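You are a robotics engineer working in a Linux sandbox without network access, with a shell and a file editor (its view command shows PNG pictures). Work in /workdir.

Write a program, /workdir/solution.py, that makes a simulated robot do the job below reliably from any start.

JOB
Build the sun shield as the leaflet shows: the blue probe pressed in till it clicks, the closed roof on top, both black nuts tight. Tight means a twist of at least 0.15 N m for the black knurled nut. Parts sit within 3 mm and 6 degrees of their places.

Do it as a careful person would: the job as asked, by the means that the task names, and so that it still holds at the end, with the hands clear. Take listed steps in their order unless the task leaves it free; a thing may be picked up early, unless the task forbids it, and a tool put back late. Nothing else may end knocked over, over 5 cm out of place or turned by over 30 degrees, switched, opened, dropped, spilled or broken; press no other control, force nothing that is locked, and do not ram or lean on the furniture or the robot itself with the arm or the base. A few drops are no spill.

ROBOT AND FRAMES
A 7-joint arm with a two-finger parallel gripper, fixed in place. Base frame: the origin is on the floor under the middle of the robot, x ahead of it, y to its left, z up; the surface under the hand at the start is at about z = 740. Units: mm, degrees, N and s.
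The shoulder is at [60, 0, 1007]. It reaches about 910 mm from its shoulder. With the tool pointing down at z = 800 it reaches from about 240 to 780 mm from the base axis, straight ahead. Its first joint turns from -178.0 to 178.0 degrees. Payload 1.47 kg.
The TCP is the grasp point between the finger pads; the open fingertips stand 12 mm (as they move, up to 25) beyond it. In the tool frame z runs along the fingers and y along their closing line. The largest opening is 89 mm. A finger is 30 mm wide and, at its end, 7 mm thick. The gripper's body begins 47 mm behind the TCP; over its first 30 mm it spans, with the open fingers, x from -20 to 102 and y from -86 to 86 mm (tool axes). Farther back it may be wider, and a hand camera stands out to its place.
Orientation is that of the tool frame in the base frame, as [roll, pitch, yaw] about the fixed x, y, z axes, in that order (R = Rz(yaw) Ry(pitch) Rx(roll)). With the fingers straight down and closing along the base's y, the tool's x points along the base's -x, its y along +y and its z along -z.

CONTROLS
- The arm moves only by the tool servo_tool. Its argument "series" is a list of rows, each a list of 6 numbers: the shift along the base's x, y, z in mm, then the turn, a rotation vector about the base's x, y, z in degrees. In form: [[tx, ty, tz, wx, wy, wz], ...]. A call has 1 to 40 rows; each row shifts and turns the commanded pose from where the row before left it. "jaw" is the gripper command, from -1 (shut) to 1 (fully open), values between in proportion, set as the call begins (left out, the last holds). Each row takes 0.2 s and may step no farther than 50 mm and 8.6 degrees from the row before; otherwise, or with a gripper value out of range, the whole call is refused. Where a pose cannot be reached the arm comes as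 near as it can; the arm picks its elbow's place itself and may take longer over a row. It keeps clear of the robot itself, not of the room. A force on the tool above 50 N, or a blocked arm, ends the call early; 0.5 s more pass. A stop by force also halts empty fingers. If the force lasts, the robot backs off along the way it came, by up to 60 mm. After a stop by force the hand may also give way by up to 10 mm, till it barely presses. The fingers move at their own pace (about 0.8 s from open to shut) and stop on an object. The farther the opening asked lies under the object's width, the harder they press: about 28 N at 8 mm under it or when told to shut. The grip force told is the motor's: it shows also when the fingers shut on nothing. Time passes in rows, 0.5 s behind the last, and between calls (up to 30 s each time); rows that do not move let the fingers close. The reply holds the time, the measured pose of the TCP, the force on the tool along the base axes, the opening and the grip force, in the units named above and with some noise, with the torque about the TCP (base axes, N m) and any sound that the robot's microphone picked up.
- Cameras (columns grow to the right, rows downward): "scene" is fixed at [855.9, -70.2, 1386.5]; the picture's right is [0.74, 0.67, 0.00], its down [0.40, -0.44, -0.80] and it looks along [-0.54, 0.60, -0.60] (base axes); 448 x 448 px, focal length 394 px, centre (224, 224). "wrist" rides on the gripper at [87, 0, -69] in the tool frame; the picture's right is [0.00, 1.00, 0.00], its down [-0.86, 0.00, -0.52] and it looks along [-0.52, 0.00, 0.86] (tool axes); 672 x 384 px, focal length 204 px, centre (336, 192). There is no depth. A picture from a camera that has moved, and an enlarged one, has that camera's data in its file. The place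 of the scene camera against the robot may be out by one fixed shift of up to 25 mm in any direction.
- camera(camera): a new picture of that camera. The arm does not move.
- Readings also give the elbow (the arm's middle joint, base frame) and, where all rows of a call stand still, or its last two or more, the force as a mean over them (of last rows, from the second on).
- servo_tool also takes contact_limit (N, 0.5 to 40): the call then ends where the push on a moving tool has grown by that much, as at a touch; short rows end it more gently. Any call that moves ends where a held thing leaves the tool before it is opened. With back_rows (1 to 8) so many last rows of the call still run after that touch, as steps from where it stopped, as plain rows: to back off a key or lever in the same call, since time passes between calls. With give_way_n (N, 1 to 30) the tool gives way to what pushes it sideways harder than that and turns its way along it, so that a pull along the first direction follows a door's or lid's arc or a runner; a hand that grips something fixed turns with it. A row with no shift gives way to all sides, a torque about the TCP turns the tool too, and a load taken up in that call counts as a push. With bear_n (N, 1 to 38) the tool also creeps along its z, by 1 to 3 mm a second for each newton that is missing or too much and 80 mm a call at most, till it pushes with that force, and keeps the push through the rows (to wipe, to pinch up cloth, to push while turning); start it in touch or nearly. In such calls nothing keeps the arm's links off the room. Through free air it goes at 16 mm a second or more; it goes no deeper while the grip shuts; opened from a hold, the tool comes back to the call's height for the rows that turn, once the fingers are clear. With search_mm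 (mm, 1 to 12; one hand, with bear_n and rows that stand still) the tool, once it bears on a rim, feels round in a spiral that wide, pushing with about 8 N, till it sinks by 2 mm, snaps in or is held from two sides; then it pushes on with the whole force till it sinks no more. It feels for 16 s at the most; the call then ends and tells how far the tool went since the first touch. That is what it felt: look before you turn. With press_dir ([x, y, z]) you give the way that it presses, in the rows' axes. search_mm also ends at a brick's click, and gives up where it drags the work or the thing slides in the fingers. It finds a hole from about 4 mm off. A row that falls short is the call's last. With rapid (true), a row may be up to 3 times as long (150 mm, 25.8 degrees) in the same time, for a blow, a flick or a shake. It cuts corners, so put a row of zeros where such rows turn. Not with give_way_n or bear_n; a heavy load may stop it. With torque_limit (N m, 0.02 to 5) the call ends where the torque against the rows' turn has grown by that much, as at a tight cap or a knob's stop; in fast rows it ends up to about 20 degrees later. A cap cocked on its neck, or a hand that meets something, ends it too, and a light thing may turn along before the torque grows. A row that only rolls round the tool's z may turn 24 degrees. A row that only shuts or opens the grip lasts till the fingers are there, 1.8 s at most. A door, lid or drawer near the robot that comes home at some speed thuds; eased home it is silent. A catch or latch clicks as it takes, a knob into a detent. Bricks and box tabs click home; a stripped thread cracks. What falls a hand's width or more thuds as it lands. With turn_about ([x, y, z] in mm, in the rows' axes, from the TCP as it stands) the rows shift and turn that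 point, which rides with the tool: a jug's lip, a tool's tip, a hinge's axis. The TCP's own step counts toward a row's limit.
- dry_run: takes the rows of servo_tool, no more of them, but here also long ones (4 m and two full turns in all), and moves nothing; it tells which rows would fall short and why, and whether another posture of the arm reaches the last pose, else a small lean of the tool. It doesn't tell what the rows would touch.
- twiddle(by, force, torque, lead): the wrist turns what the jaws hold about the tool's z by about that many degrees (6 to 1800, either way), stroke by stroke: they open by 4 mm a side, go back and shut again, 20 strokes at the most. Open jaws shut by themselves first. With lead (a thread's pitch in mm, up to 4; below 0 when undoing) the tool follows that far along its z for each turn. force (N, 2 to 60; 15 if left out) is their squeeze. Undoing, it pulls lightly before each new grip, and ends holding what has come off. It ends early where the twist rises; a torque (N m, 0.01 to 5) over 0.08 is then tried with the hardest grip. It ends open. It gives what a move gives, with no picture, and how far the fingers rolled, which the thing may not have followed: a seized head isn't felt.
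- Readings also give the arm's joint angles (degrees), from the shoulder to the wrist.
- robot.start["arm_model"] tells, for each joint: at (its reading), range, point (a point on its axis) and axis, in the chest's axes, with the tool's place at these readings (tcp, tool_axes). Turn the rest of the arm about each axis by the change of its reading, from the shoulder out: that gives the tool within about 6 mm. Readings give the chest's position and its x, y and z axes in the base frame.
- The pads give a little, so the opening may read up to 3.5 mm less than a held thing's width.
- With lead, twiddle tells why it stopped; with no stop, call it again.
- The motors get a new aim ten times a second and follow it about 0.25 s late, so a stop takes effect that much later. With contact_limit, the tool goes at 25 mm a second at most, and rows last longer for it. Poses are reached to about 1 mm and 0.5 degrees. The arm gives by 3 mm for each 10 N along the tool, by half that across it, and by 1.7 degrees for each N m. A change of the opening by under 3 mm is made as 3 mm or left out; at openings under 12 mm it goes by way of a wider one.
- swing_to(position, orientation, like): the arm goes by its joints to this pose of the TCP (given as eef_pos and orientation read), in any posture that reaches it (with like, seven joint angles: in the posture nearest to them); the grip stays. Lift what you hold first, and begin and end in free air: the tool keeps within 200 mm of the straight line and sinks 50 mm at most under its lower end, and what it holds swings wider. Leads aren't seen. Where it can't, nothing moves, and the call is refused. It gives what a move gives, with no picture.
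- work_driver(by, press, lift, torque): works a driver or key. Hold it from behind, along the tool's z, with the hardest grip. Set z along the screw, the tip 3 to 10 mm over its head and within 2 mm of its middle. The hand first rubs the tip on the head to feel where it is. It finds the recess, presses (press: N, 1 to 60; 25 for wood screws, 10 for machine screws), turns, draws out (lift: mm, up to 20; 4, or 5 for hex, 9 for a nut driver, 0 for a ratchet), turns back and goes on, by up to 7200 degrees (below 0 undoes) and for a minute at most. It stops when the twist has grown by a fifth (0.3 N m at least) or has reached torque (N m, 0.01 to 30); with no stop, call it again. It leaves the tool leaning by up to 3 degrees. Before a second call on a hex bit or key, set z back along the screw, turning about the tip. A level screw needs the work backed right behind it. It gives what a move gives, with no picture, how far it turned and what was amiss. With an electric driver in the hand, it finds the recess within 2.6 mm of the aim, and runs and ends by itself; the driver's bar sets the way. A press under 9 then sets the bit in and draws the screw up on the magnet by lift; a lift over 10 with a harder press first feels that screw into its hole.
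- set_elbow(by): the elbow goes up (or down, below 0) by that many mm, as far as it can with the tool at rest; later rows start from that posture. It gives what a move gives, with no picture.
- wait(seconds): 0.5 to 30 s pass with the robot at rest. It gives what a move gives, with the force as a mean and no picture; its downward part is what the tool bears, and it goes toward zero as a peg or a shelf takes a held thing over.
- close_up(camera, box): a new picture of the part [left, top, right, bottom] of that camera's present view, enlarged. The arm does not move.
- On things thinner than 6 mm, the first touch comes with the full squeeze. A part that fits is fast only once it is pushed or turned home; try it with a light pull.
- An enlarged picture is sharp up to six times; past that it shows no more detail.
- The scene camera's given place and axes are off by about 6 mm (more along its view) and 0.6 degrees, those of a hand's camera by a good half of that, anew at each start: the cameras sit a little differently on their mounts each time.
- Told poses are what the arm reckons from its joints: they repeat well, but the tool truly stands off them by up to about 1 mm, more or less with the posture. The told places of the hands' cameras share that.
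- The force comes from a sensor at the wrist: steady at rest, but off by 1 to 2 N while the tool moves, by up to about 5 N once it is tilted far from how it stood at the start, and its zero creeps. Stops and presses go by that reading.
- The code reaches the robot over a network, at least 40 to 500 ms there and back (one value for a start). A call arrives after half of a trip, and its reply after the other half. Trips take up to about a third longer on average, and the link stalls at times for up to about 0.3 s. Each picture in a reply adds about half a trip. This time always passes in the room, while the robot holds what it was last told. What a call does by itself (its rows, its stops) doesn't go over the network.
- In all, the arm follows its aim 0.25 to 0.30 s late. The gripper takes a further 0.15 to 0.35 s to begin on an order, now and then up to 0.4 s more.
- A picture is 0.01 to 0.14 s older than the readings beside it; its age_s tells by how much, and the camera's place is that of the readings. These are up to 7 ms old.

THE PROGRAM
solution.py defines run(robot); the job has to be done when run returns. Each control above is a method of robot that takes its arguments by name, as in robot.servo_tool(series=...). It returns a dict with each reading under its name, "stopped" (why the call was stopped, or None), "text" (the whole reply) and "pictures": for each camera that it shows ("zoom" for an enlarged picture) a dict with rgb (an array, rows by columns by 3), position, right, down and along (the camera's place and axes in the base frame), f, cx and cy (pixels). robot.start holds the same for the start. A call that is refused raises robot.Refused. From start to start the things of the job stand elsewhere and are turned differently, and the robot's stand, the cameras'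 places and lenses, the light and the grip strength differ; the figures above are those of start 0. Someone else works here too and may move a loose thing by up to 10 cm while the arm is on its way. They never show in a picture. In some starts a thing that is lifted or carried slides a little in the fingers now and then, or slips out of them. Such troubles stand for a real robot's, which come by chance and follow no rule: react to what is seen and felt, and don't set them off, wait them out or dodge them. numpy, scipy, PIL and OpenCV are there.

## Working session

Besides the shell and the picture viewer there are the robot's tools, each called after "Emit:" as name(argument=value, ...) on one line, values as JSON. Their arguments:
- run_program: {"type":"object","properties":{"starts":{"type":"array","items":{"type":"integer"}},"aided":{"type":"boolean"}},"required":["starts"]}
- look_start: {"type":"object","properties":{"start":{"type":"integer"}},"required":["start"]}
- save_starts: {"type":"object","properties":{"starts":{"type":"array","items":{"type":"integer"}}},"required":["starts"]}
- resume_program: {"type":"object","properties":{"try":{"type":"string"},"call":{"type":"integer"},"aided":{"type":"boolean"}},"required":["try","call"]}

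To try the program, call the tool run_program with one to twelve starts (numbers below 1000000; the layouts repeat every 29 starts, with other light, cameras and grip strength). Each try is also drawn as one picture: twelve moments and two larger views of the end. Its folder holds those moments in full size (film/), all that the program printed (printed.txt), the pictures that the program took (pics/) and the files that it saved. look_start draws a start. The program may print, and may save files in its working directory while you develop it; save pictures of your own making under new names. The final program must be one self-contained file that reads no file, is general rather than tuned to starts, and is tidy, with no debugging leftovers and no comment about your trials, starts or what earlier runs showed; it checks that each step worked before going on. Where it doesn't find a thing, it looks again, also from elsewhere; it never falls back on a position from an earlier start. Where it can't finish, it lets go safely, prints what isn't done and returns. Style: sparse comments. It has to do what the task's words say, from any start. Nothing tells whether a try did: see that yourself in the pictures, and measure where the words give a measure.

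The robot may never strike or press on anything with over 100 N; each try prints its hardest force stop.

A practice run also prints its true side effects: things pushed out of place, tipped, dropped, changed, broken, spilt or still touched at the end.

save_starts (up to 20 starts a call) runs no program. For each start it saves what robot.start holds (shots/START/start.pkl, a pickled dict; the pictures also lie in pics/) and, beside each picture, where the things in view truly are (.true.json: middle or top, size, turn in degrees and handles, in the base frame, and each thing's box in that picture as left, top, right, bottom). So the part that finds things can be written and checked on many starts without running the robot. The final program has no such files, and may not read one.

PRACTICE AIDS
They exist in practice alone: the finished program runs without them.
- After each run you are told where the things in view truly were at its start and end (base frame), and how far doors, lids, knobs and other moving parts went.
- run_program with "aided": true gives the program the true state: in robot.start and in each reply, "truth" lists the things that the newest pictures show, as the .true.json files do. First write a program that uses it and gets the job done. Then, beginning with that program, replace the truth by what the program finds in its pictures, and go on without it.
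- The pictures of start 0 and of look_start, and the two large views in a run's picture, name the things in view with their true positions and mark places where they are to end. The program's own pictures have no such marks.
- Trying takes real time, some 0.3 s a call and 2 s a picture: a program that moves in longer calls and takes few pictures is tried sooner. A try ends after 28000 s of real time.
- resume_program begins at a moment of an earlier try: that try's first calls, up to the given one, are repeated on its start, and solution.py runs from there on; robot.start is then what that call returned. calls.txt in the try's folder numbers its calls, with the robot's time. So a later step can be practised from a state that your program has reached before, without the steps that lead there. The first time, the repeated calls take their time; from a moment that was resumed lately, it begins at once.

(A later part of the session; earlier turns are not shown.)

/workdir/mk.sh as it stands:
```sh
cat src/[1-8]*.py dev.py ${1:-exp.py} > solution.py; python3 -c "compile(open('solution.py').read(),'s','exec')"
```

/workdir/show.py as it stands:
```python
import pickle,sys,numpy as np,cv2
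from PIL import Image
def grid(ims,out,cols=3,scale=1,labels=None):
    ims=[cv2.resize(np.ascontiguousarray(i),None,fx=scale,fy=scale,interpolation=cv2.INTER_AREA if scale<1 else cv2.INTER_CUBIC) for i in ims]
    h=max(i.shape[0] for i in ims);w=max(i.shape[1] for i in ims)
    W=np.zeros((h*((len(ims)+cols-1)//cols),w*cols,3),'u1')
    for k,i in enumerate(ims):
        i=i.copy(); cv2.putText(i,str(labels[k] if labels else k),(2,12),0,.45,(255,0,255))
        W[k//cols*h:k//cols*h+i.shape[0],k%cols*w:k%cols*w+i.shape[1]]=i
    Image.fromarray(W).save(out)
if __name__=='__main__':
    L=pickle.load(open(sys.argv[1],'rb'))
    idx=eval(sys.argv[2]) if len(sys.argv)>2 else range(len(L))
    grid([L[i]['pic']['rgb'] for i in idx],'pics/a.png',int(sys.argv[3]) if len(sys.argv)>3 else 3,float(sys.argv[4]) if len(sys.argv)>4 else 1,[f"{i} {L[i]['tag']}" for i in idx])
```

```bash
cd /workdir && cat src/40_arm.py src/45_grip.py
```

```text
class Arm:
    """Checked moves, with a model of the joints to choose postures."""

    def __init__(self, robot):
        self.robot = robot
        model = robot.start['arm_model']
        chest = np.array(robot.start['chest position'])
        self.zero = np.array(model['at'])
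        self.low, self.high = (np.array(model['range']) + [6, -6]).T
        self.low[2:4], self.high[2] = (-40, 36), 40  # keeps the elbow up, and from locking straight
        self.points, self.axes = np.array(model['point']) + chest, unit(np.array(model['axis']))
        self.home = Pose(np.array(model['tcp']) + chest, Rotation.from_matrix(np.array(model['tool_axes']).T).as_matrix())
        self.clicks = 0
        self.read(robot.start)
        self.aim, self.idle = self.tool, self.force

    def read(self, reply):
        self.reply = reply
        self.tool = Pose(reply['eef_pos'], Rotation.from_euler('xyz', reply['orientation'], degrees=True).as_matrix())
        self.force = np.array(reply.get('mean force', reply['ft_force']))
        self.width = reply['grip_width']
        self.clicks += any(line.startswith('heard') and ('snap' in line or 'click' in line)
                            for line in reply['text'].splitlines())
        if 'left the tool' in reply['text']:
            self.aim = self.tool
            raise Retry('it slipped out of the fingers')
        return reply

    def laden(self):
        return self.width > 5 and self.reply['finger_force'] > 8

    def forward(self, angles):
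        chain, joints = Pose(np.zeros(3)), []
        for R, point in zip(rot(self.axes * (angles - self.zero)[:, None]), self.points):
            joints.append(chain(point))
            chain = chain @ Pose(point - R @ point, R)
        return chain @ self.home, np.array(joints)

    def side(self, p):
        return bearing(p - self.points[0])

    def posture(self, goal):
        """Joint angles for a pose with the elbow up, or None if it is out of reach."""
        side = self.side(goal(-200 * Z))
        lean = np.degrees(np.arcsin(goal.R[:, 2] @ heading(side)))
        roll = wrap(side - bearing(goal.R[:, 1]) - 90)
        seed = [side, 20, 0, 100, 0, np.clip(60 - 2 * lean, -70, 110), np.clip(roll, -155, 155)]

        def error(angles):
            tool = self.forward(angles)[0]
            return np.r_[tool.p - goal.p, 3 * rotvec(tool.R @ goal.R.T), 0.02 * angles[2]]

        best = least_squares(error, seed, bounds=(self.low, self.high), max_nfev=50)
        return best.x if np.linalg.norm(best.fun[:6]) < 0.5 else None

    def swing(self, goal):
        """The quick way to a pose, by the joints; it also puts the arm back into a good posture."""
        orientation = Rotation.from_matrix(goal.R).as_euler('xyz', degrees=True)
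        try:
            self.read(self.robot.swing_to(position=goal.p.tolist(), orientation=orientation.tolist(),
                                          like=self.posture(goal).tolist()))
        except self.robot.Refused:
            return False
        return self.arrived(goal)

    def way(self, goal):
        """Evenly spaced poses on the straight way to a pose; the wrist rolls the way that its range allows."""
        start, angles = self.aim, self.posture(goal)
        first, last = (Rotation.from_matrix(R).as_euler('ZYX', degrees=True) for R in (start.R, goal.R))
        turn = wrap(last - first)
        roll = self.reply['joint angles'][6] - turn[0] + wrap(self.side(goal.p) - self.side(start.p))
        turn[0] += 360 * np.round((roll - (0 if angles is None else angles[6])) / 360)
        count = 6 * int(np.abs(turn).max() / 100 + np.linalg.norm(goal.p - start.p) / 400 + 1)
        return [Pose(start.p + t * (goal.p - start.p), Rotation.from_euler('ZYX', first + t * turn, degrees=True).as_matrix())
                for t in np.arange(1, count + 1) / count]

    def glide(self, goal, limit=None):
        """The gentle way to a pose; with a `limit` it stops at a touch."""
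        return all(self.feel(pose, limit, 12) if limit else self.go(pose, 12) for pose in self.way(goal)[5::6])

    def arrived(self, goal):
        stopped = self.reply['stopped']
        self.aim = self.tool if stopped else goal
        return (not stopped and np.linalg.norm(self.tool.p - goal.p) < 6
                and np.linalg.norm(rotvec(self.tool.R @ goal.R.T)) < 3)

    def rows(self, goal, step):
        shift, turn = goal.p - self.aim.p, rotvec(goal.R @ self.aim.R.T)
        count = int(np.clip(np.ceil(max(np.linalg.norm(shift) / step, np.linalg.norm(turn) / 7)), 1, 40))
        return [(np.r_[shift, turn] / count).tolist()] * count

    def go(self, goal, step=30):
        self.read(self.robot.servo_tool(series=self.rows(goal, step)))
        return self.arrived(goal)

    def move(self, goal, step=30):
        if not self.go(goal, step):
            raise Retry('a move fell short')

    def feel(self, goal, limit, step=5):
        """Moves until something is touched; tells whether the goal was reached freely."""
        start, way = self.aim.p, unit(goal.p - self.aim.p + 1e-9)
        self.read(self.robot.servo_tool(series=self.rows(goal, step), contact_limit=limit))
        if self.arrived(goal):
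            return True
        if 'as much as was asked' in self.reply['text']:
            self.aim = Pose(start + way * ((self.tool.p - start) @ way), goal.R)
        return False

    def settle(self, goal):
        """Moves in free air and takes out what the joints' sticking leaves over."""
        self.move(goal, 10)
        for _ in range(3):
            miss = goal.p - self.tool.p
            if np.linalg.norm(miss[:2]) < 0.5 and abs(miss[2]) < 1:
                break
            self.aim = goal.shifted(-0.6 * miss)
            self.move(goal)

    def lower(self, height, limit):
        """Goes down to `height` or on to something firm, and yields to what pushes from the side."""
        for _ in range(6):
            before = self.tool.p[2]
            if self.feel(Pose(np.r_[self.aim.p[:2], height], self.aim.R), limit, 3):
                return
            self.hold_still()
            side = np.r_[(self.force - self.idle)[:2], 0]
            if np.linalg.norm(side) > 1.2:
                self.move(self.aim.shifted(0.2 * side))
            elif before - self.tool.p[2] < 1:
                return

    def press(self, force, depth):
        """Pushes down by `depth`, or to `force` or a click. A load bends the arm sideways, so it is steered straight."""
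        start, unloaded, tip = self.tool, self.aim, [0, 0, tip_reach(self.width)]
        drift, clicks = np.zeros(3), self.clicks
        for _ in range(24):
            load = self.force - self.idle
            if self.clicks > clicks or load[2] > force or start.p[2] - self.tool.p[2] > depth:
                break
            off = start(tip) - self.tool(tip)
            back = (off - np.clip(off, -0.5, 0.5) + 0.2 * load) * [1, 1, 0]
            drift = (drift + 0.3 * back) * (load[2] > 1.5)
            turn = 0.7 * rotvec(start.R @ self.tool.R.T)
            row = np.r_[0.7 * back + drift - 2 * Z, turn]
            self.read(self.robot.servo_tool(series=[row.tolist()] + [[0.0] * 6] * 3))
            self.aim = Pose(self.aim.p + row[:3], rot(turn) @ self.aim.R)
            if self.reply['stopped']:
                self.aim = self.tool
                return
        if self.force[2] - self.idle[2] > 1.5:
            self.go(Pose(np.r_[unloaded.p[:2], self.tool.p[2]], unloaded.R), 8)

    def tare(self):
        self.hold_still()
        self.idle = self.force

    def hold_still(self, rows=3, **options):
        return self.read(self.robot.servo_tool(series=[[0.0] * 6] * rows, **options))

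    def jaws(self, opening):
        self.hold_still(1, jaw=float(np.clip(opening / 44.5 - 1, -1, 1)))


class Eye:
    """The hand camera, with its true place on the tool."""

    def __init__(self, robot, arm):
        self.robot, self.arm = robot, arm
        picture = robot.start['pictures']['wrist']
        self.told_mount = arm.tool.inv() @ self.told(picture)
        self.mount = self.told_mount
        self.f, self.size = picture['f'], np.array(picture['rgb'].shape[1::-1])

    @staticmethod
    def told(picture):
        axes = np.c_[picture['right'], picture['down'], picture['along']]
        return Pose(picture['position'], Rotation.from_matrix(axes).as_matrix())

    def view(self, picture):
        tool = self.told(picture) @ self.told_mount.inv()
        view = View(picture, tool @ self.mount)
        view.tool = tool
        return view

    def wide(self):
        return self.view(self.robot.camera(camera='wrist')['pictures']['wrist'])

    def close(self, centre, radius):
        """An enlarged picture of the ball round `centre`."""
        d = (self.arm.tool @ self.mount).inv()(centre)
        depth = max(d[2], 30)
        half = self.f * radius * np.hypot(depth, d[1]) / depth ** 2
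        box = self.size * np.clip(2 * half / self.size[1], 1 / 6, 1)
        corner = np.clip(self.size / 2 + self.f * d[:2] / depth - box / 2, 0, self.size - box)
        reply = self.robot.close_up(camera='wrist', box=np.r_[corner, corner + box].tolist())
        return self.view(reply['pictures']['zoom'])

    def facing(self, target, R, distance, slant):
        """The tool pose that sees `target` on a ray `slant` degrees off the tool's z."""
        ray = np.array([-np.sin(np.radians(slant)), 0, np.cos(np.radians(slant))])
        return Pose(target - R @ (self.mount.p + distance * ray), R)


# How to spot and fit each kind of part, its radius, and the box that holds it in its own frame.
Kind = namedtuple('Kind', 'spot shape radius box')
KINDS = {'ring': Kind(spot_shells, ring_shape, 54, [(-46, 46), (-28, 28), (0, SHELL_H)]),
         'roof': Kind(spot_shells, roof_shape, 54, [(-46, 46), (-28, 28), (0, SHELL_H)]),
         'nut': Kind(spot_nuts, nut_shape, 18, [(-NUT_R, NUT_R), (-NUT_R, NUT_R), (0, NUT_H)]),
         'probe': Kind(spot_probes, probe_shape, 30, [(-PROBE_R, PROBE_R), (-PROBE_R, PROBE_R), (-PLUG_END, CAP_END)])}

# A grip that is not `ready` only serves to carry the part to a better place on the bench.
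Grip = namedtuple('Grip', 'tool width ready cost')


def fill(box):
    return np.reshape(np.meshgrid(*(np.linspace(a, b, int((b - a) / 8) + 2) for a, b in box)), (3, -1)).T


@lru_cache
def hand_points(opening):
    """Points that fill the fingers, linkage, body, camera and wrist, in the tool frame."""
    tip, half = tip_reach(opening), opening / 2
    boxes = [((-15, 15), (half, half + 7), (tip - 41, tip)),
             ((-9, 9), (half + 7, half + 14), (tip - 41, tip - 9)),
             ((-15, 15), (half, half + 19), (tip - 60, tip - 41)),
             ((-15, 15), (0, 56 + 0.35 * opening), (-70, -40)),
             ((-21, 29), (0, 52), (-80, -47)),
             ((-58, 40), (0, 52), (-140, -80)),
             ((40, 108), (0, 22), (-125, -66)),
             ((-58, -50), (0, 52), (-280, -140))]
    points = np.vstack([fill(box) for box in boxes])
    return np.vstack([points, points * [1, -1, 1]])


def pinch(point, floor, head, tilt, width, inset):
    """The tool pose that closes round `point`, the pads' lowest corner `inset` beside it and at height `floor`."""
    R, lean = attitude(head, tilt), np.sign(tilt)
    corner = np.r_[(point - lean * inset * heading(head))[:2], floor]
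    return Pose(corner - R @ [-15 * lean, 0, tip_reach(width)], R)


def grips(kind, pose, floor):
    if kind == 'nut':
        for head in range(0, 360, 15):
            for tilt in TILTS:
                yield Grip(pinch(pose.p, floor + (2 if tilt else 4), head, tilt, 24, 5), 24, tilt < 40, abs(tilt))
    elif kind == 'probe':
        cap = bearing(pose.R[:, 2])
        yield Grip(pinch(pose.p, floor + 1.5, cap, -28, 15, 13), 15, True, 0)
        for tilt in TILTS:
            for head in (cap, cap + 180):
                yield Grip(pinch(pose.p, floor + 1.5, head, tilt, 15, 5), 15, False, 20 + abs(tilt))
                yield Grip(pinch(pose(3.5 * Z), floor + 1.5, head + 90, tilt, 47, 4), 47, False, 35 + abs(tilt))
    else:
        for head in (pose.yaw, pose.yaw + 180):
            # Off centre, so that the gripper's body fits between the rods.
            yield Grip(pinch(pose.p - 4.5 * heading(head), floor + 2, head, 0, 56, 0), 56, True, 0)
            for tilt in TILTS:
                for shift in (0, -18, 18):
                    tool = pinch(pose.p + shift * heading(head), floor + 1.5, head, tilt, 56, 4)
                    yield Grip(tool, 56, False, 20 + abs(tilt) + abs(shift) / 2)
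```

```bash
cd /workdir && cat src/50_bench.py
```

```text
class Bench:
    """Moves over the bench and finds things on it."""

    def __init__(self, robot):
        self.robot = robot
        self.arm = Arm(robot)
        self.eye = Eye(robot, self.arm)
        self.level = 740.0
        self.stand = None
        self.plugged, self.stacked = False, 0
        self.ground = None

    def note(self, *a):
        print(self.arm.reply['t'], *a, file=self.robot.out, flush=True)

    def point(self, p, height=0.0):
        return np.array([p[0], p[1], self.level + height])

    def above(self, pose):
        """The pose lifted to the safe height, and drawn in as far as the arm's reach demands."""
        height = max(pose.p[2] - self.level, SAFE_H + 55 * (pose.R[2, 2] > -0.6))
        for pull in (0, 12, 24, 40):
            lifted = Pose(self.point(pose.p - pull * heading(self.arm.side(pose.p)), height), pose.R)
            if self.arm.posture(lifted) is not None:
                return lifted
        return None

    def rise(self):
        arm = self.arm
        for _ in range(3):
            top = self.above(arm.aim) or Pose(self.point(arm.aim.p, SAFE_H), arm.aim.R)
            if arm.tool.p[2] > top.p[2] - 8:
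                return
            if np.linalg.norm((top.p - arm.aim.p)[:2]) > 1:
                arm.go(arm.aim.shifted(25 * Z))
            arm.go(top, 25)
        if arm.tool.p[2] < self.level + SAFE_H - 30:
            raise Retry('the hand cannot rise')

    def travel(self, goal):
        """Goes to a pose by way of the safe height, gently if a part is held, and comes down with care."""
        arm = self.arm
        self.rise()
        top = self.above(goal)
        if top is None:
            raise Retry('a place is out of reach')
        first, second = (arm.glide, arm.swing) if arm.laden() else (arm.swing, arm.glide)
        if not (first(top) or second(top)):
            raise Retry('the arm was stopped on its way')
        if np.linalg.norm(top.p - goal.p) > 1 and not arm.feel(goal, 6):
            raise Retry('the hand met something on its way down')

    def clearance(self, points):
        """The least distance of some points from the stand and what is built on it; the low base needs less margin."""
        x, y, z = self.stand.inv()(points).T
        rod = np.hypot(np.abs(x) - ROD_X, y) - (NUT_R if self.stacked == 4 else 2)
        solids = [(np.hypot(x, y) - BASE_R + 3, BASE_H - 3), (rod, ROD_H + 2 * (self.stacked == 4)),
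                  (box_distance(x, y, 46, 28, 14), PLATE_H + self.stacked * SHELL_H),
                  (np.hypot(x, y) - 9, PROBE_HOME + CAP_END if self.plugged else SOCKET_H)]
        return min(np.maximum(distance, z - top).min() for distance, top in solids)

    def easy(self, tool):
        """Whether the arm reaches a pose with its wrist bent."""
        angles = self.arm.posture(tool)
        return angles is not None and abs(angles[5]) > 15

    def workable(self, tool, hand):
        """Whether the hand can come down to a pose, clear of the stand."""
        hover = tool.shifted(HOVER * Z)
        if not (self.clearance(tool(hand)) > 6 and self.easy(tool) and self.easy(hover)):
            return False
        top = self.above(hover)
        return top is not None and self.clearance(Pose((top.p + hover.p) / 2, tool.R)(hand)) > 6

    def look_down(self, p, distance):
        """Puts the camera over a place, or as near to that as the arm reaches."""
        for tilt in (16, 26, 36, 46):
            goal = self.eye.facing(self.point(p), attitude(self.arm.side(p), tilt), distance, 16)
            goal.p[2] = max(goal.p[2], self.level + SAFE_H)
            if self.arm.posture(goal) is not None:
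                return self.travel(goal)
        raise Retry('a viewpoint is out of reach')

    def find_stand(self):
        side = self.arm.side(self.arm.tool.p)
        for offset in (0, -35, 35, -70, 70, 0):
            self.travel(Pose(self.point(450 * heading(side + offset), 360), attitude(side + offset, 15)))
            view = self.eye.wide()
            for guess in spot_stands(view, self.point(view.cam.p), 600):
                try:
                    if np.linalg.norm(guess.pose.p[:2]) < 800:
                        return self.calibrate(guess.pose.p)
                except Retry as trouble:
                    print(f'Looking for the stand: {trouble}.')
        raise GiveUp('the stand was not found')

    def calibrate(self, place):
        """Finds the stand and the camera's true mounting together, from views all round."""
        arm, eye = self.arm, self.eye
        side = arm.side(place)
        self.travel(eye.facing(place, attitude(side), 300, 5))
        stand = next(spot_stands(eye.close(place, 130), place, 90), None)
        if stand is None:
            raise Retry('it is not where it seemed to be')
        stand = stand.pose
        out, left = heading(side), heading(side + 90)
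        over = stand(SAFE_H * Z) - 40 * out
        views, fingers = [], []
        arm.jaws(20)
        for shift, turn, tilt in ((0, 0, 0), (-90 * left, 0, 0), (-40 * left, -90, 0), (70 * out, -125, 0),
                                  (70 * out, 125, 0), (40 * left, 90, 0), (90 * left, 0, 0), (-50 * out, 0, 20)):
            self.travel(Pose(over + shift, attitude(side + turn, tilt)))
            views.append(eye.close(stand(30 * Z), 62))
            if abs(turn) >= 90:
                view = eye.close(arm.tool([12, 0, 20]), 14)
                behind = view.sample(view.classes, view.tool([[[14, y, 32] for y in range(-24, 25, 4)]]))
                if behind[..., DARK].mean() < 0.1:
                    fingers.append((view, finger_shape(arm.width)))

        def scene(x):
            mount, pose = eye.told_mount.nudged(x[:6]), stand.nudged(np.r_[x[6:9], 0, 0, x[9]])
            return ([(v, v.tool @ mount, pose, stand_shape) for v in views]
                    + [(v, v.tool @ mount, v.tool, shape) for v, shape in fingers])

        x, match = adjust(scene, [3, 3, 5, 0.2, 0.2, 0.2, 20, 20, 20, 10], (10, 7, 4, 2, 1.2, 0.8))
        self.note('calibrate', x, match, len(fingers))
        if match < 0.55:
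            raise Retry('the views of it do not agree')
        eye.mount = eye.told_mount.nudged(x[:6])
        self.stand = stand.nudged(np.r_[x[6:9], 0, 0, x[9]])
        self.level = self.stand.p[2]
        self.note('stand', self.stand.p, self.stand.yaw)

    def shell_seat(self, index):
        return self.stand.shifted((PLATE_H + index * SHELL_H) * Z)

    def fit_base(self, view, guess):
        return fit_lying(view, covered_base_shape(PLATE_H + self.stacked * SHELL_H), guess)

    def check_stand(self):
        stand, match = self.fit_base(self.eye.close(self.stand(30 * Z), 62), self.stand)
        self.note('check', self.stand.inv()(stand.p), match)
        if match < 0.2 or np.linalg.norm(stand.p - self.stand.p) > 3:
            raise Retry('the stand has moved')

    def recover_stand(self):
        self.look_down(self.stand.p, 420)
        view = self.eye.wide()
        guesses = list(spot_shells(view, self.shell_seat(self.stacked - 1).p, 160)) if self.stacked else []
        for guess in guesses + list(spot_stands(view, self.stand.p, 160)):
            stand = Pose(self.point(guess.pose.p), self.stand.R)
            stand, match = self.fit_base(self.eye.close(stand(30 * Z), 70), stand)
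            self.note('recover', stand.p, stand.yaw, match)
            if match > 0.3:
                self.stand = Pose(stand.p, self.stand.R)
                return
        raise Retry('the stand is out of sight')

    def view_stand(self, head):
        """Looks down on the loose stand, and follows it if it has shifted."""
        for _ in range(3):
            self.travel(self.eye.facing(self.stand.p, attitude(head, 4), 300, 4))
            view = self.eye.close(self.stand(60 * Z), 62)
            stand, match = self.fit_base(view, self.stand)
            shift = np.linalg.norm(stand.p - self.stand.p)
            self.note('track', self.stand.inv()(stand.p), match)
            if match < (0.2 if shift < 1.5 else 0.4):
                self.recover_stand()
                continue
            self.stand = Pose(stand.p, self.stand.R)
            if shift < 4:
                return view
        raise Retry('the stand cannot be made out')

    def track_stand(self, head):
        """Measures the stand again: its round base tells the place, and its top tells the heading."""
        view = self.view_stand(head)
        if self.stacked:
            shape, top, play = roof_shape, self.shell_seat(self.stacked - 1), 0.6
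        else:
            shape, top, play = plate_shape, self.stand, 0
        yaw, match = fit_turn(view, shape, top)
        self.note('   top', wrap(yaw - self.stand.yaw), match)
        if match < 0.3:
            raise Retry('the top of the stand cannot be made out')
        self.stand = flat(self.stand.p, yaw - np.clip(wrap(yaw - self.stand.yaw), -play, play))

    def candidates(self, kind):
        """Yields what looks like a loose part of a kind, from one viewpoint after another."""
        out, left = heading(self.arm.side(self.stand.p)), heading(self.arm.side(self.stand.p) + 90)
        for shift in (0 * out, 130 * out, 220 * left, -140 * left, -110 * out, 400 * left - 100 * out):
            self.look_down(self.stand.p + shift, 420)
            view = self.eye.wide()
            self.ground = Ground(view, self.stand.p + shift, 420)
            parts = [p for p in KINDS[kind].spot(view, self.stand.p + shift, 420) if p.kind == kind]
            parts = [(np.linalg.norm((p.pose.p - self.stand.p)[:2]), p) for p in parts]
            for distance, part in sorted(parts, key=lambda entry: entry[0] + 2000 * max(0.85 - entry[1].score, 0)):
                on_bench = self.ground.at(self.ground.inland, part.pose.p[None])[0] < KINDS[kind].radius + 10
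                if on_bench and distance > 50 and np.linalg.norm((part.pose.p - self.arm.points[0])[:2]) < 880:
                    yield part

    def search(self, kind):
        """Gives a loose part, a map of its neighbourhood, and whether it lies so that it can be gripped."""
        doubtful = []
        for guess in self.candidates(kind):
            self.look_down(guess.pose.p, 295)
            part, view = self.locate(guess, 0.55), self.eye.wide()
            ground = Ground(view, self.point(guess.pose.p), 150)
            if part:
                return part, ground, True
            guess = next((p for p in KINDS[kind].spot(view, self.point(guess.pose.p), 110)
                          if p.kind == kind and np.linalg.norm((p.pose.p - guess.pose.p)[:2]) < 30), None)
            if guess is None:
                continue
            view = self.eye.close(guess.pose(10 * Z), KINDS[kind].radius + 14)
            pose, match = fit_perched(view, KINDS[kind].shape, guess.pose)
            self.note('perched', kind, pose.p, rotvec(pose.R @ guess.pose.R.T), match, guess.score)
            # A shell on its back looks like one that floats level, lower than anything that could bear it.
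            on_its_back = kind in ('ring', 'roof') and pose.R[2, 2] > 0.99 and 8 < pose.p[2] - self.level < 12.5
            if match < 0.6:
                doubtful.append((guess, ground, False))
            elif not on_its_back:
                return Part(kind, pose, match), ground, True
        if not doubtful:
            raise GiveUp(f'no usable {kind} was found')
        return max(doubtful, key=lambda entry: entry[0].score)

    def locate(self, part, floor):
        kind = KINDS[part.kind]
        pose, match = fit_lying(self.eye.close(part.pose(5 * Z), kind.radius + 8), kind.shape, part.pose)
        self.note('locate', part.kind, pose.p, pose.p - part.pose.p, match)
        if part.kind == 'nut':
            pose = Pose(pose.p, part.pose.R)
        return Part(part.kind, pose, match) if match > floor else None
```

```bash
cd /workdir && cat src/60_hand.py
```

```text
class Hand:
    """Picks parts up, keeps track of how they sit in the fingers, and puts them down."""

    def __init__(self, bench):
        self.bench, self.arm, self.eye = bench, bench.arm, bench.eye
        self.note = bench.note
        self.part = self.grip = self.held = None
        self.failed = []

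    def holding(self):
        return self.held is not None and self.arm.laden() and abs(self.arm.width - self.grip.width) < 4

    def fetch(self, kind):
        for _ in range(5):
            part, ground, upright = self.bench.search(kind)
            grip = upright and self.choose_grip(part, ground)
            if not grip:
                self.drag(part, ground)
                continue
            self.pick(part, grip)
            if grip.ready:
                return
            self.put_down()
        raise GiveUp(f'the {kind} could not be taken the right way')

    def choose_grip(self, part, ground):
        bench, options = self.bench, []
        for grip in grips(part.kind, part.pose, max(bench.level, part.pose.p[2] - PROBE_R)):
            hand = hand_points(grip.width + SPARE)
            points = grip.tool(hand)
            low = points[points[:, 2] < bench.level + 16]
            local = part.pose.inv()(low)
            low = low[np.linalg.norm(local - np.clip(local, *np.transpose(KINDS[part.kind].box)), np.inf, axis=1) > 5]
            crowding = min(ground.at(ground.clutter, low).sum(), 8)
            overhang = min(ground.at(ground.inland, grip.tool([[108, 0, -66]]))[0], 60)
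            awkward = abs(wrap(grip.tool.yaw - self.arm.side(part.pose.p)))
            tried = sum(np.linalg.norm(grip.tool.p - t.p) < 8 and np.linalg.norm(rotvec(grip.tool.R @ t.R.T)) < 20
                        for t in self.failed)
            options.append((grip.cost + 12 * crowding + overhang / 10 + awkward / 45 + 25 * tried, grip, hand))
        for cost, grip, hand in sorted(options, key=lambda option: option[0]):
            if bench.workable(grip.tool, hand):
                self.note('grip', part.kind, grip.width, grip.ready, grip.cost, round(cost, 1), grip.tool.yaw)
                return grip
        return None

    def drag(self, part, ground):
        """Slides a part that cannot be gripped as it lies towards open bench, under the shut fingertips."""
        arm, bench, hand = self.arm, self.bench, hand_points(0)
        place = bench.point(part.pose.p)
        way = max((heading(a) for a in range(0, 360, 20)),
                  key=lambda way: ground.at(ground.room, place + np.outer([45, 70, 95], way)).sum())
        tools = (pinch(place + shift * KINDS[part.kind].radius * way, bench.level + 10, head, tilt, 0, 0)
                 for shift in (0, 0.4) for tilt in (0, 22, 45) for head in range(0, 360, 30))
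        tool = next((t for t in tools if bench.workable(t, hand) and bench.workable(t.shifted(40 * way), hand)), None)
        if tool is None:
            raise Retry(f'the {part.kind} lies out of reach')
        self.note('drag', place, way)
        arm.jaws(0)
        bench.travel(tool.shifted(HOVER * Z))
        arm.feel(tool, 3, 3)
        rows = [[0.0] * 6] * 4 + [[*(2 * way).tolist(), 0, 0, 0]] * 20
        arm.read(bench.robot.servo_tool(series=rows, bear_n=4, press_dir=[0, 0, -1]))
        arm.aim = arm.tool

    def pick(self, part, grip):
        arm, bench = self.arm, self.bench
        arm.jaws(grip.width + SPARE)
        self.failed.append(grip.tool)
        held = grip.tool.inv() @ part.pose
        bench.travel(grip.tool.shifted(HOVER * Z))
        for height in (20, 0, None):
            seen = bench.locate(part, 0.35)
            if seen is None or np.linalg.norm(seen.pose.p - part.pose.p) > 8:
                self.failed.pop()
                raise Retry(f'the {part.kind} has moved')
            if seen.score > 0.75:
                part, grip = seen, grip._replace(tool=seen.pose @ held.inv())
            if height is not None and not arm.feel(grip.tool.shifted(height * Z), 5, 4) and arm.tool.p[2] > grip.tool.p[2] + 1.5:
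                raise Retry('the fingers met something')
        # The fingers centre the part along their closing line.
        held.p[::2] = arm.tool.inv()(part.pose.p)[::2]
        self.part, self.grip, self.held = part, grip, held
        arm.jaws(0)
        if not self.holding():
            self.release()
            raise Retry(f'the fingers missed the {part.kind}')
        arm.move(arm.aim.shifted(LOW_H * Z), 8)
        if not self.holding():
            raise Retry(f'the {part.kind} stayed on the bench')
        self.failed.pop()

    def measure(self):
        """Sees how the part sits in the fingers now."""
        name = self.part.kind
        if not self.holding():
            raise Retry(f'the {name} slipped out')
        view = self.eye.close((self.arm.tool @ self.held)(5 * Z), KINDS[name].radius + 6)
        shape = held_probe_shape if name == 'probe' else KINDS[name].shape
        slack = [5, 0.5, 4, 0.5, 8, 0.3 if name in ('nut', 'probe') else 1]

        def moved(x):
            return Pose(self.held.p + x[:3], rot(x[3:]) @ self.held.R)

        def fitted(drop, tip, reaches):
            seed = np.array([0, 0, drop, 0, tip, 0])
            x, match = adjust(lambda x: [(view, view.cam, view.tool @ moved(seed + x), shape)], slack, reaches)
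            return match * (np.abs(seed + x)[0] < 12), seed + x

        match, x = fitted(0, 0, (3, 1.5, 0.7))
        other = max((fitted(*slide, (5, 2.5, 1.2, 0.7)) for slide in SLIDES), key=lambda result: result[0])
        self.note('held', self.held.p, x, match, other[1], other[0])
        if other[0] > match + 0.05:
            match, x = other
        if match < (0.4 if name == 'nut' else 0.55):
            raise Retry(f'the {name} sits badly in the fingers')
        if name == 'probe':
            # Seen nearly end on, its distance is too vague to trust a small change.
            ray = unit(self.held.p - self.eye.mount.p)
            x[:3] -= np.clip(x[:3] @ ray, -1.5, 1.5) * ray
        self.held = moved(x)
        self.bench.robot.log[-1]['fit'] = (name, (view.tool @ self.held).p, (view.tool @ self.held).R)
        return view

    def load(self):
        return np.vstack([hand_points(self.grip.width), self.held(fill(KINDS[self.part.kind].box))])

    def low(self, tool):
        """A tool pose at the height where the hand and the part just pass over things that lie on the bench."""
        return tool.shifted((self.bench.level + LOW_H - tool(self.load())[:, 2].min()) * Z)

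    def clear(self, poses, margin):
        load = self.load()
        return all(self.bench.clearance(pose(load)) > margin for pose in poses)

    def can_skim(self, goal):
        way = self.arm.way(goal)
        return self.clear(way[:1], 5) and self.clear(way[1:], 12) and all(map(self.bench.easy, way[1::2]))

    def stages(self, goal):
        """Yields where the part may rise beside the stand, how high it has to, and a measure of the risk."""
        bench, radius = self.bench, KINDS[self.part.kind].radius
        here, there = (self.arm.aim @ self.held).p, (goal @ self.held).p
        sides = [bearing(here - bench.stand.p) + turn for turn in (0, 35, -35)] + [goal.yaw + 180]
        places = [bench.stand.p + (BASE_R + radius + gap) * heading(side) for side in sides for gap in (12, 40, 70)]
        for place in [here, *places]:
            stage = self.low(goal.shifted(place - there))
            room = radius if place is here else bench.ground.at(bench.ground.room, place[None])[0]
            for height in goal.p[2] + np.arange(0, 130, 10):
                top, end = (Pose(np.r_[pose.p[:2], height], goal.R) for pose in (stage, goal))
                # The part may have slid down in the fingers.
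                if self.clear((pose.shifted(-drop * Z) for pose in between(top, end) for drop in (22, 0)), 4):
                    span, detour = np.linalg.norm(top.p - end.p), np.linalg.norm((place - here)[:2])
                    yield stage, top, end, 2 * height + span + detour / 4 + 4 * max(radius - room, 0)
                    break

    def carry(self, goal):
        """Takes the part to a pose over the stand. It stays low where it can, so that it cannot fall far."""
        arm, bench = self.arm, self.bench
        for stage, top, end, risk in sorted(self.stages(goal), key=lambda route: route[-1]):
            if self.clear(between(stage, top), 10) and bench.easy(top) and self.can_skim(stage):
                self.note('route', bench.stand.inv()((arm.aim @ self.held).p), bench.stand.inv()((stage @ self.held).p), bench.stand.inv()((end @ self.held).p), risk)
                between_rods = (end @ self.held).p[2] < bench.level + ROD_H
                if (arm.glide(stage, 8) and arm.go(top, 25) and (arm.feel(end, 6) if between_rods else arm.go(end, 20))
                        and arm.feel(goal, 6)):
                    return
                break
        self.note('high route')
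        bench.travel(goal)

    def release(self):
        if self.held is not None or self.arm.laden():
            self.held = None
            self.arm.jaws(max(self.arm.width, self.grip.width if self.grip else 0) + SPARE)

    def free_places(self):
        """Yields tool poses that put the held part on bare bench, where it can be taken for assembly."""
        bench, ground, part = self.bench, self.bench.ground, self.part
        hand = hand_points(self.grip.width + SPARE)
        radius = np.linalg.norm((ground.points - self.arm.points[0])[..., :2], axis=2)
        nearness = 2 - np.linalg.norm(ground.points - part.pose.p, axis=2) / 1000
        free = (ground.room > KINDS[part.kind].radius + 22) & (radius > 380) & (radius < 670)
        for _, place, _ in ground.peaks(nearness * free, 0, 30):
            for turn in (0, 45, -45, 90, -90, 135, -135, 180):
                carry = flat(place * [1, 1, 0], turn) @ Pose(part.pose.p * [-1, -1, 0])
                ready = (g for g in grips(part.kind, carry @ part.pose, bench.level) if g.ready)
                if (bench.workable(carry @ self.grip.tool, hand)
                        and any(bench.workable(g.tool, hand_points(g.width + SPARE)) for g in ready)):
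                    yield carry @ self.grip.tool
                    break

    def touch_down(self, tool):
        """Lowers the held part until it meets something; tells how high the fingertips then are."""
        corners = [[x, 0, tip_reach(self.grip.width)] for x in (15, -15)]
        self.arm.feel(tool.shifted((self.bench.level - tool(corners)[:, 2].min()) * Z), 4, 3)
        return self.arm.tool(corners)[:, 2].min() - self.bench.level

    def put_down(self):
        for tool in [*islice(self.free_places(), 4), self.grip.tool]:
            low = self.low(tool)
            if not (self.arm.tool.p[2] < low.p[2] + 10 and self.can_skim(low) and self.arm.glide(low, 8)):
                self.bench.travel(tool.shifted(HOVER * Z))
            height = self.touch_down(tool)
            self.note('put down', tool.p, height)
            if height < 16:
                self.release()
                return self.bench.rise()
        raise GiveUp(f'there is no room to put the {self.part.kind} down')

    def set_down_here(self):
        if self.holding():
            self.touch_down(self.arm.aim)
        self.release()

    def empty(self):
        if self.holding():
            self.put_down()
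        self.release()
```

```bash
cd /workdir && cat src/70_job.py; cat dev.py exp.py
```

```text
class Assembly:
    """The steps of the leaflet. Each first looks whether it is done, so that it can be repeated."""

    def __init__(self, robot):
        self.robot = robot
        self.bench = Bench(robot)
        self.hand = Hand(self.bench)
        self.arm, self.eye = self.bench.arm, self.bench.eye
        self.note = self.bench.note

    def facing_out(self, yaw):
        """Of a heading and its opposite, the one that points farther away from the robot."""
        return min((yaw, yaw + 180), key=lambda head: abs(wrap(head - self.arm.side(self.bench.stand.p))))

    def along_rods(self):
        return self.facing_out(self.bench.stand.yaw)

    def across_rods(self):
        return self.facing_out(self.bench.stand.yaw + 90)

    def upright(self, place, head):
        """A seat at `place` for the held round part, rolled so that the hand points towards `head`."""
        R = attitude(head) @ self.hand.held.R
        swing = np.cross(R[:, 2], Z)
        angle = np.degrees(np.arctan2(np.linalg.norm(swing), R[2, 2]))
        return Pose(place, rot(angle * unit(swing + 1e-12)) @ R)

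    def height(self):
        """The held part's height over the bench."""
        return (self.arm.tool @ self.hand.held).p[2] - self.bench.level

    def over(self, seat, height, dx=0, dy=0, turn=0):
        """The tool pose that holds the part at a height over its seat."""
        place = self.bench.point(seat.p + self.bench.stand.R @ [dx, dy, 0], height)
        return Pose(place, rot(turn * Z) @ seat.R) @ self.hand.held.inv()

    def enter(self, seat, mouth, force, depth):
        """Feels for the held part's way into its seat, which it meets at height `mouth`."""
        arm, hand = self.arm, self.hand
        arm.tare()
        for offset in np.array(SEARCH, float):
            for _ in range(3):
                hand.measure()
                arm.settle(self.over(seat, mouth + 2.5, *offset))
                arm.press(force, depth + 3.5)
                self.note('enter', offset, self.bench.stand.inv()((arm.tool @ hand.held).p), arm.force - arm.idle)
                if not hand.holding():
                    raise Retry(f'the {hand.part.kind} slipped out')
                if self.height() < mouth - depth:
                    return
                side = (arm.force - arm.idle) @ self.bench.stand.R * [1, 1, 0]
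                arm.move(self.over(seat, mouth + 3, *offset))
                if np.linalg.norm(side) < 1.5:
                    break
                offset = offset + 0.8 * unit(side)
        raise Retry(f'the {hand.part.kind} did not find its way in')

    def sink(self, height, limit):
        self.arm.lower(self.arm.tool.p[2] + height - self.height(), limit)
        self.note('sink', self.bench.stand.inv()((self.arm.tool @ self.hand.held).p), self.arm.force - self.arm.idle)

    def probe_gap(self):
        """How far the probe in the socket stands above its home, or None if the socket is empty."""
        bench, head = self.bench, self.across_rods()
        bench.track_stand(head)
        self.arm.jaws(89)
        bench.travel(self.eye.facing(bench.stand(PROBE_HOME * Z), attitude(head, 5), 260, 38))
        view = self.eye.close(bench.stand(55 * Z), 48)
        socket = fit_lying(view, stand_shape, bench.stand)[0].shifted(SOCKET_H * Z)

        def fitted(gap):
            probe = Pose((PROBE_HOME - SOCKET_H + gap) * Z)
            x, match = adjust(lambda x: [(view, view.cam, socket.nudged(x) @ probe, probe_shape)],
                              [0.3, 0.05, 3, 3, 5, 0.1], (5, 2.5, 1.2, 0.7))
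            self.note('probe gap', gap, bench.stand.inv()(socket.p), x, match)
            self.robot.log[-1]['fit'] = ('probe', (socket.nudged(x) @ probe).p, (socket.nudged(x) @ probe).R)
            return match, gap + x[2]

        match, gap = max(fitted(gap) for gap in (0, 4, 8))
        return gap if match > 0.5 else None

    def plug_in(self):
        arm, bench, hand = self.arm, self.bench, self.hand
        bench.track_stand(self.across_rods())
        hand.fetch('probe')
        head, mouth = self.across_rods(), SOCKET_H + PLUG_END
        hand.carry(self.over(self.upright(bench.stand.p, head), mouth + 12))
        # Seeing the socket in the same picture as the probe cancels the arm's error in this posture.
        stand, match = fit_lying(hand.measure(), stand_shape, bench.stand)
        self.note('socket', bench.stand.inv()(stand.p), match)
        if match < 0.3:
            raise Retry('the stand has moved')
        self.enter(self.upright(stand.p - 0.3 * heading(head), head), mouth, 9, 2.5)
        arm.press(PUSH, 12)
        self.note('pressed', stand.inv()((arm.tool @ hand.held).p), arm.clicks)
        hand.release()
        arm.move(arm.aim.shifted(-20 * heading(head) + 10 * Z), 10)

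    def press_probe(self, gap):
        """Takes the standing probe by its cap, with the fingertips over its shoulder, and pushes."""
        arm, bench = self.arm, self.bench
        shoulder = bench.stand((PROBE_HOME + gap + 13) * Z)
        arm.jaws(24)
        bench.travel(pinch(shoulder, shoulder[2], self.along_rods(), 0, 12, 0))
        arm.tare()
        arm.jaws(0)
        arm.press(PUSH, gap + 6)
        self.note('pressed', bench.stand.inv()(arm.tool([0,0,24.9])), arm.clicks)
        arm.jaws(24)

    def insert_probe(self, again):
        gap = self.probe_gap() if again else None
        if gap is None:
            self.arm.clicks = 0
            self.plug_in()
            gap = self.probe_gap()
        if gap is not None and (gap > 2 or not self.arm.clicks):
            self.press_probe(gap)
            gap = self.probe_gap()
        if gap is None or gap > 2:
            raise Retry('the probe is not home')
        self.bench.plugged = True

    def shell_on(self, kind):
        """Whether the next shell lies in its place."""
        bench = self.bench
        view, shape = bench.view_stand(self.along_rods()), KINDS[kind].shape
        seat = bench.shell_seat(bench.stacked)
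        pose, match = fit(view, shape, flat(seat.p, fit_turn(view, shape, seat)[0]), [2, 2, 4, 1, 1, 2])
        self.note('seated?', kind, seat.inv()(pose.p), rotvec(pose.R @ seat.R.T), match)
        self.robot.log[-1]['fit'] = (kind, pose.p, pose.R)
        return match > 0.5 and np.abs(pose.p - seat.p).max() < 3 and pose.R[2, 2] > 0.997

    def stack(self, kind, again):
        bench, hand = self.bench, self.hand
        if not (again and self.shell_on(kind)):
            head = self.along_rods()
            bench.track_stand(head)
            hand.fetch(kind)
            seat = bench.shell_seat(bench.stacked)
            if (seat @ hand.held.inv()).R[:, 0] @ heading(head) < 0:
                seat = flat(seat.p, seat.yaw + 180)
            hand.carry(self.over(seat, ROD_H + 19))
            bench.check_stand()
            self.enter(seat, ROD_H, 4, 2.5)
            self.sink(seat.p[2] - bench.level - 3, 5)
            if self.height() > seat.p[2] - bench.level + 8:
                raise Retry(f'the {kind} does not go down')
            hand.release()
            if not self.shell_on(kind):
                raise Retry(f'the {kind} is not in its place')
        bench.stacked += 1

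    def nut_on(self, x):
        """The pose of the nut on the rod at x, or None if the rod is bare."""
        bench = self.bench
        bench.track_stand(self.across_rods())
        seat = Pose(bench.stand([x, 0, ROOF_TOP]))
        bench.travel(self.eye.facing(seat(8 * Z), attitude(self.across_rods()), 190, 35))
        return self.see_nut(seat, (2, 11))

    def see_nut(self, guess, lifts=(0,)):
        view = self.eye.close(guess(10 * Z), 24)
        pose, match = max((fit(view, nut_shape, guess.shifted(lift * Z), [0.7, 0.7, 3, 0.5, 0.5, 0.1]) for lift in lifts),
                          key=lambda result: result[1])
        self.note('nut', self.bench.stand.inv()(pose.p), rotvec(pose.R), match)
        self.robot.log[-1]['fit'] = ('nut', pose.p, pose.R)
        return Pose(pose.p) if match > 0.5 else None

    def set_nut(self, x):
        bench, hand = self.bench, self.hand
        head = self.across_rods()
        bench.track_stand(head)
        hand.fetch('nut')
        seat = self.upright(bench.stand([x, 0, ROD_H]) - 0.4 * heading(head), head)
        hand.carry(self.over(seat, ROD_H + 19))
        bench.check_stand()
        self.enter(seat, ROD_H, 4, 4.5)
        self.sink(ROOF_TOP, 4)
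        hand.measure()
        if self.height() > ROD_H - 3.5 or np.linalg.norm(((self.arm.tool @ hand.held).p - seat.p)[:2]) > 4:
            raise Retry('the nut does not go on')
        hand.release()

    def tighten(self, grip):
        """Turns until the nut withstands the full twist. Bearing down keeps the loose stand from turning along."""
        arm, turned = self.arm, 0
        for _ in range(5):
            # The knurl has eight flats, which grip best.
            arm.settle(Pose(grip.p, rot(-(turned % 45) * Z) @ grip.R))
            arm.tare()
            zero = arm.reply['wrist_torque'][2]
            arm.jaws(0)
            if not arm.laden():
                raise Retry('the fingers missed the nut')
            twist = arm.hold_still(bear_n=BEAR)['wrist_torque'][2] - zero
            start, side = arm.tool, (arm.force - arm.idle)[:2]
            rows = [[*(0.15 * side).tolist(), 0, 0, 0, 0]] + [[0, 0, 0, 0, 0, -3]] * 20
            reply = arm.read(self.robot.servo_tool(series=rows, bear_n=BEAR, torque_limit=max(TIGHT - twist, 0.15)))
            stroke = wrap(start.yaw - arm.tool.yaw)
            self.note('stroke', stroke, twist, arm.tool.p - grip.p, reply['stopped'])
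            arm.jaws(24 + SPARE)
            arm.go(arm.aim.shifted(4 * Z))
            arm.aim = arm.tool
            if 'torque grew' in reply['text'] and stroke < 8:
                return True
            turned += stroke - 2
        return False

    def screw(self, nut):
        arm, bench = self.arm, self.bench
        head = self.across_rods()
        arm.jaws(24 + SPARE)
        bench.travel(pinch(nut.p, nut.p[2] + 5, head, 0, 24, 0))
        bites = False
        for _ in range(16):
            nut = self.see_nut(nut)
            if nut is None:
                raise Retry('the nut is out of sight')
            grip = pinch(nut.p, nut.p[2] + 4, head, 0, 24, 0)
            if bites and self.tighten(grip):
                return
            arm.settle(grip)
            bites = 'rose to the torque' in arm.read(self.robot.twiddle(by=360, torque=BITE, lead=PITCH))['text']
            arm.aim = arm.tool
            arm.glide(Pose(arm.aim.p, grip.R))
            nut = nut.shifted(-PITCH * Z)
        raise Retry('the nut does not get tight')

    def fasten(self, x, again):
        nut = self.nut_on(x) if again else None
        if nut is None:
            self.set_nut(x)
            nut = self.nut_on(x)
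        if nut is None:
            raise Retry('the nut is not on its rod')
        self.screw(nut)
        nut = self.nut_on(x)
        if nut is None or nut.p[2] > self.bench.level + ROOF_TOP + 2:
            raise Retry('the nut is not down on the roof')

    def steps(self):
        return [('finding the stand', lambda again: self.bench.find_stand()),
                ('the probe', self.insert_probe),
                ('the first ring', partial(self.stack, 'ring')),
                ('the second ring', partial(self.stack, 'ring')),
                ('the third ring', partial(self.stack, 'ring')),
                ('the roof', partial(self.stack, 'roof')),
                ('the first nut', partial(self.fasten, ROD_X)),
                ('the second nut', partial(self.fasten, -ROD_X))]

    def attempt(self, name, step):
        for count in range(ATTEMPTS):
            try:
                self.hand.empty()
                return step(count > 0)
            except (Retry, ValueError, self.robot.Refused) as trouble:
                print(f'Trouble with {name}: {trouble}.')
        raise GiveUp('too many attempts failed')

    def withdraw(self):
        for action in (self.hand.empty, self.hand.set_down_here, self.bench.rise):
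            with suppress(Retry, GiveUp, self.robot.Refused):
                action()


def run(robot):
    job = Assembly(robot)
    steps = job.steps()
    try:
        while steps:
            job.attempt(*steps[0])
            del steps[0]
        print('The sun shield is built.')
    except GiveUp as reason:
        print(f'Stopped, as {reason}. Not done: {", ".join(name for name, _ in steps)}.')
    finally:
        job.withdraw()


# ---- development harness ----
import pickle
np.set_printoptions(precision=2,suppress=True,linewidth=200)
SKIP=('t','eef_pos','orientation','ft_force','wrist_torque','grip_width','finger_force','joint angles','elbow','chest position','chest axes',"joints allow a turn about the tool's z of",'mean force')
class Spy:
    def __init__(s,robot):
        s._r=robot; s.start=robot.start; s.Refused=robot.Refused; s.log=[]; s.state=robot.start; s.n=0; s.out=open('trace.txt','w'); s.truth=robot.start.get('truth'); s.job=None
    def __getattr__(s,name):
        def call(**kw):
            import sys
            r=getattr(s._r,name)(**kw); s.n+=1
            fr=sys._getframe(1); st=[]
            while fr and len(st)<4: st.append(fr.f_code.co_name); fr=fr.f_back
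            if r.get('truth') is not None: s.truth=r['truth']
            if 'eef_pos' in r:
                s.state=r; extra=[l for l in r['text'].split('\n') if l.split(':')[0] not in SKIP]
                o={k:(np.round(v,2).tolist() if not isinstance(v,(str,bool)) else v) for k,v in kw.items() if k not in('series','position','orientation','like')}
                print(s.n,r['t'],name[:5],'<'.join(st[:3]),o or '',r['eef_pos'],r['orientation'],'F',r.get('mean force',r['ft_force']),r['wrist_torque'],'w',r['grip_width'],r['finger_force'],np.round(r['joint angles']).astype(int),extra or '',file=s.out,flush=True)
            for k,p in r['pictures'].items():
                m=s.job.eye.mount if s.job else None
                s.log.append(dict(n=s.n,tag='%d %s'%(s.n,st[2] if st[1] in('close','wide') else st[1]),pic=p,state={k:v for k,v in s.state.items() if k!='pictures'},truth=r.get('truth'),mount=m and (m.p,m.R),told=m and (s.job.eye.told_mount.p,s.job.eye.told_mount.R)))
                print(s.n,'   pic',len(s.log)-1,'<'.join(st[:3]),file=s.out,flush=True)
            return r
        return call
    def save(s): pickle.dump(s.log,open('log.pkl','wb'))
final_run=run
def run(robot):
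    spy=Spy(robot); init=Assembly.__init__
    def hook(self,r): init(self,r); spy.job=self
    Assembly.__init__=hook
    try: final_run(spy)
    finally:
        Assembly.__init__=init; spy.save()
```

```bash
cd /workdir && sh mk.sh && cat t_reach.py devlib.py | head -120; ls runs | tail -20; ls shots | head -40; nproc
```

```text
import pickle,json,glob
src=''.join(open(f).read() for f in sorted(glob.glob('src/[1-4]*.py')))
exec(src)
np.set_printoptions(precision=1,suppress=True,linewidth=200)
class R: pass
for s in range(12):
    r=R(); r.start=pickle.load(open(f'shots/{s}/start.pkl','rb')); arm=Arm(r)
    if s==0:
        print(arm.points,arm.low,arm.high)
        for tilt in (0,10,20):
          for z in (765,800,850,900,945,1000):
            rr=[d for d in range(600,950,5) if arm.posture(Pose(np.r_[arm.points[0][:2],0]+d*heading(45)+z*Z,attitude(45,tilt))) is not None]
            print(tilt,z,max(rr))
    th={}
    for f in glob.glob(f'shots/{s}/pics/*.true.json'):
        for t in json.load(open(f))['things']: th[(t['name'],tuple(t['centre']))]=t
    out=[]
    for (n,c),t in th.items():
        if n.split()[-1] in('ring','roof','nut','probe','stand'):
            out.append((round(np.linalg.norm(np.array(c[:2])-arm.points[0][:2])),n.split()[-1]))
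    print(s,arm.points[0],sorted(out))
import pickle,json,glob,sys
exec(''.join(open(f).read() for f in sorted(glob.glob('/workdir/src/[1-8]*.py'))))
from show import grid
np.set_printoptions(precision=2,suppress=True,linewidth=200)
def load(run): return pickle.load(open(f'/workdir/runs/{run}/log.pkl','rb'))
def mkview(l):
    tool=Eye.told(l['pic'])@Pose(*l['told']).inv()
    v=View(l['pic'],tool@Pose(*l['mount'])); v.tool=tool; return v
def overlay(v,pose,shape,im=None,col=(255,0,0),up=1):
    if im is None: im=cv2.resize(v.rgb.astype('u1'),None,fx=up,fy=up,interpolation=cv2.INTER_CUBIC)
    for e in shape(pose.inv()(v.cam.p)):
        if len(e.points):
            for q in (v.pixels(pose(e.points))+.5)*up-.5: cv2.circle(im,(int(q[0]*16),int(q[1]*16)),16,col,-1,cv2.LINE_AA,4)
    return im
031_start116
031_start117
031_start118
031_start119
031_start95
031_start96
031_start97
031_start98
032_start120
032_start121
032_start122
032_start123
032_start124
032_start125
032_start126
032_start127
032_start145
032_start146
032_start147
032_start148
0
1
10
11
2
3
4
5
6
7
8
9
2
```

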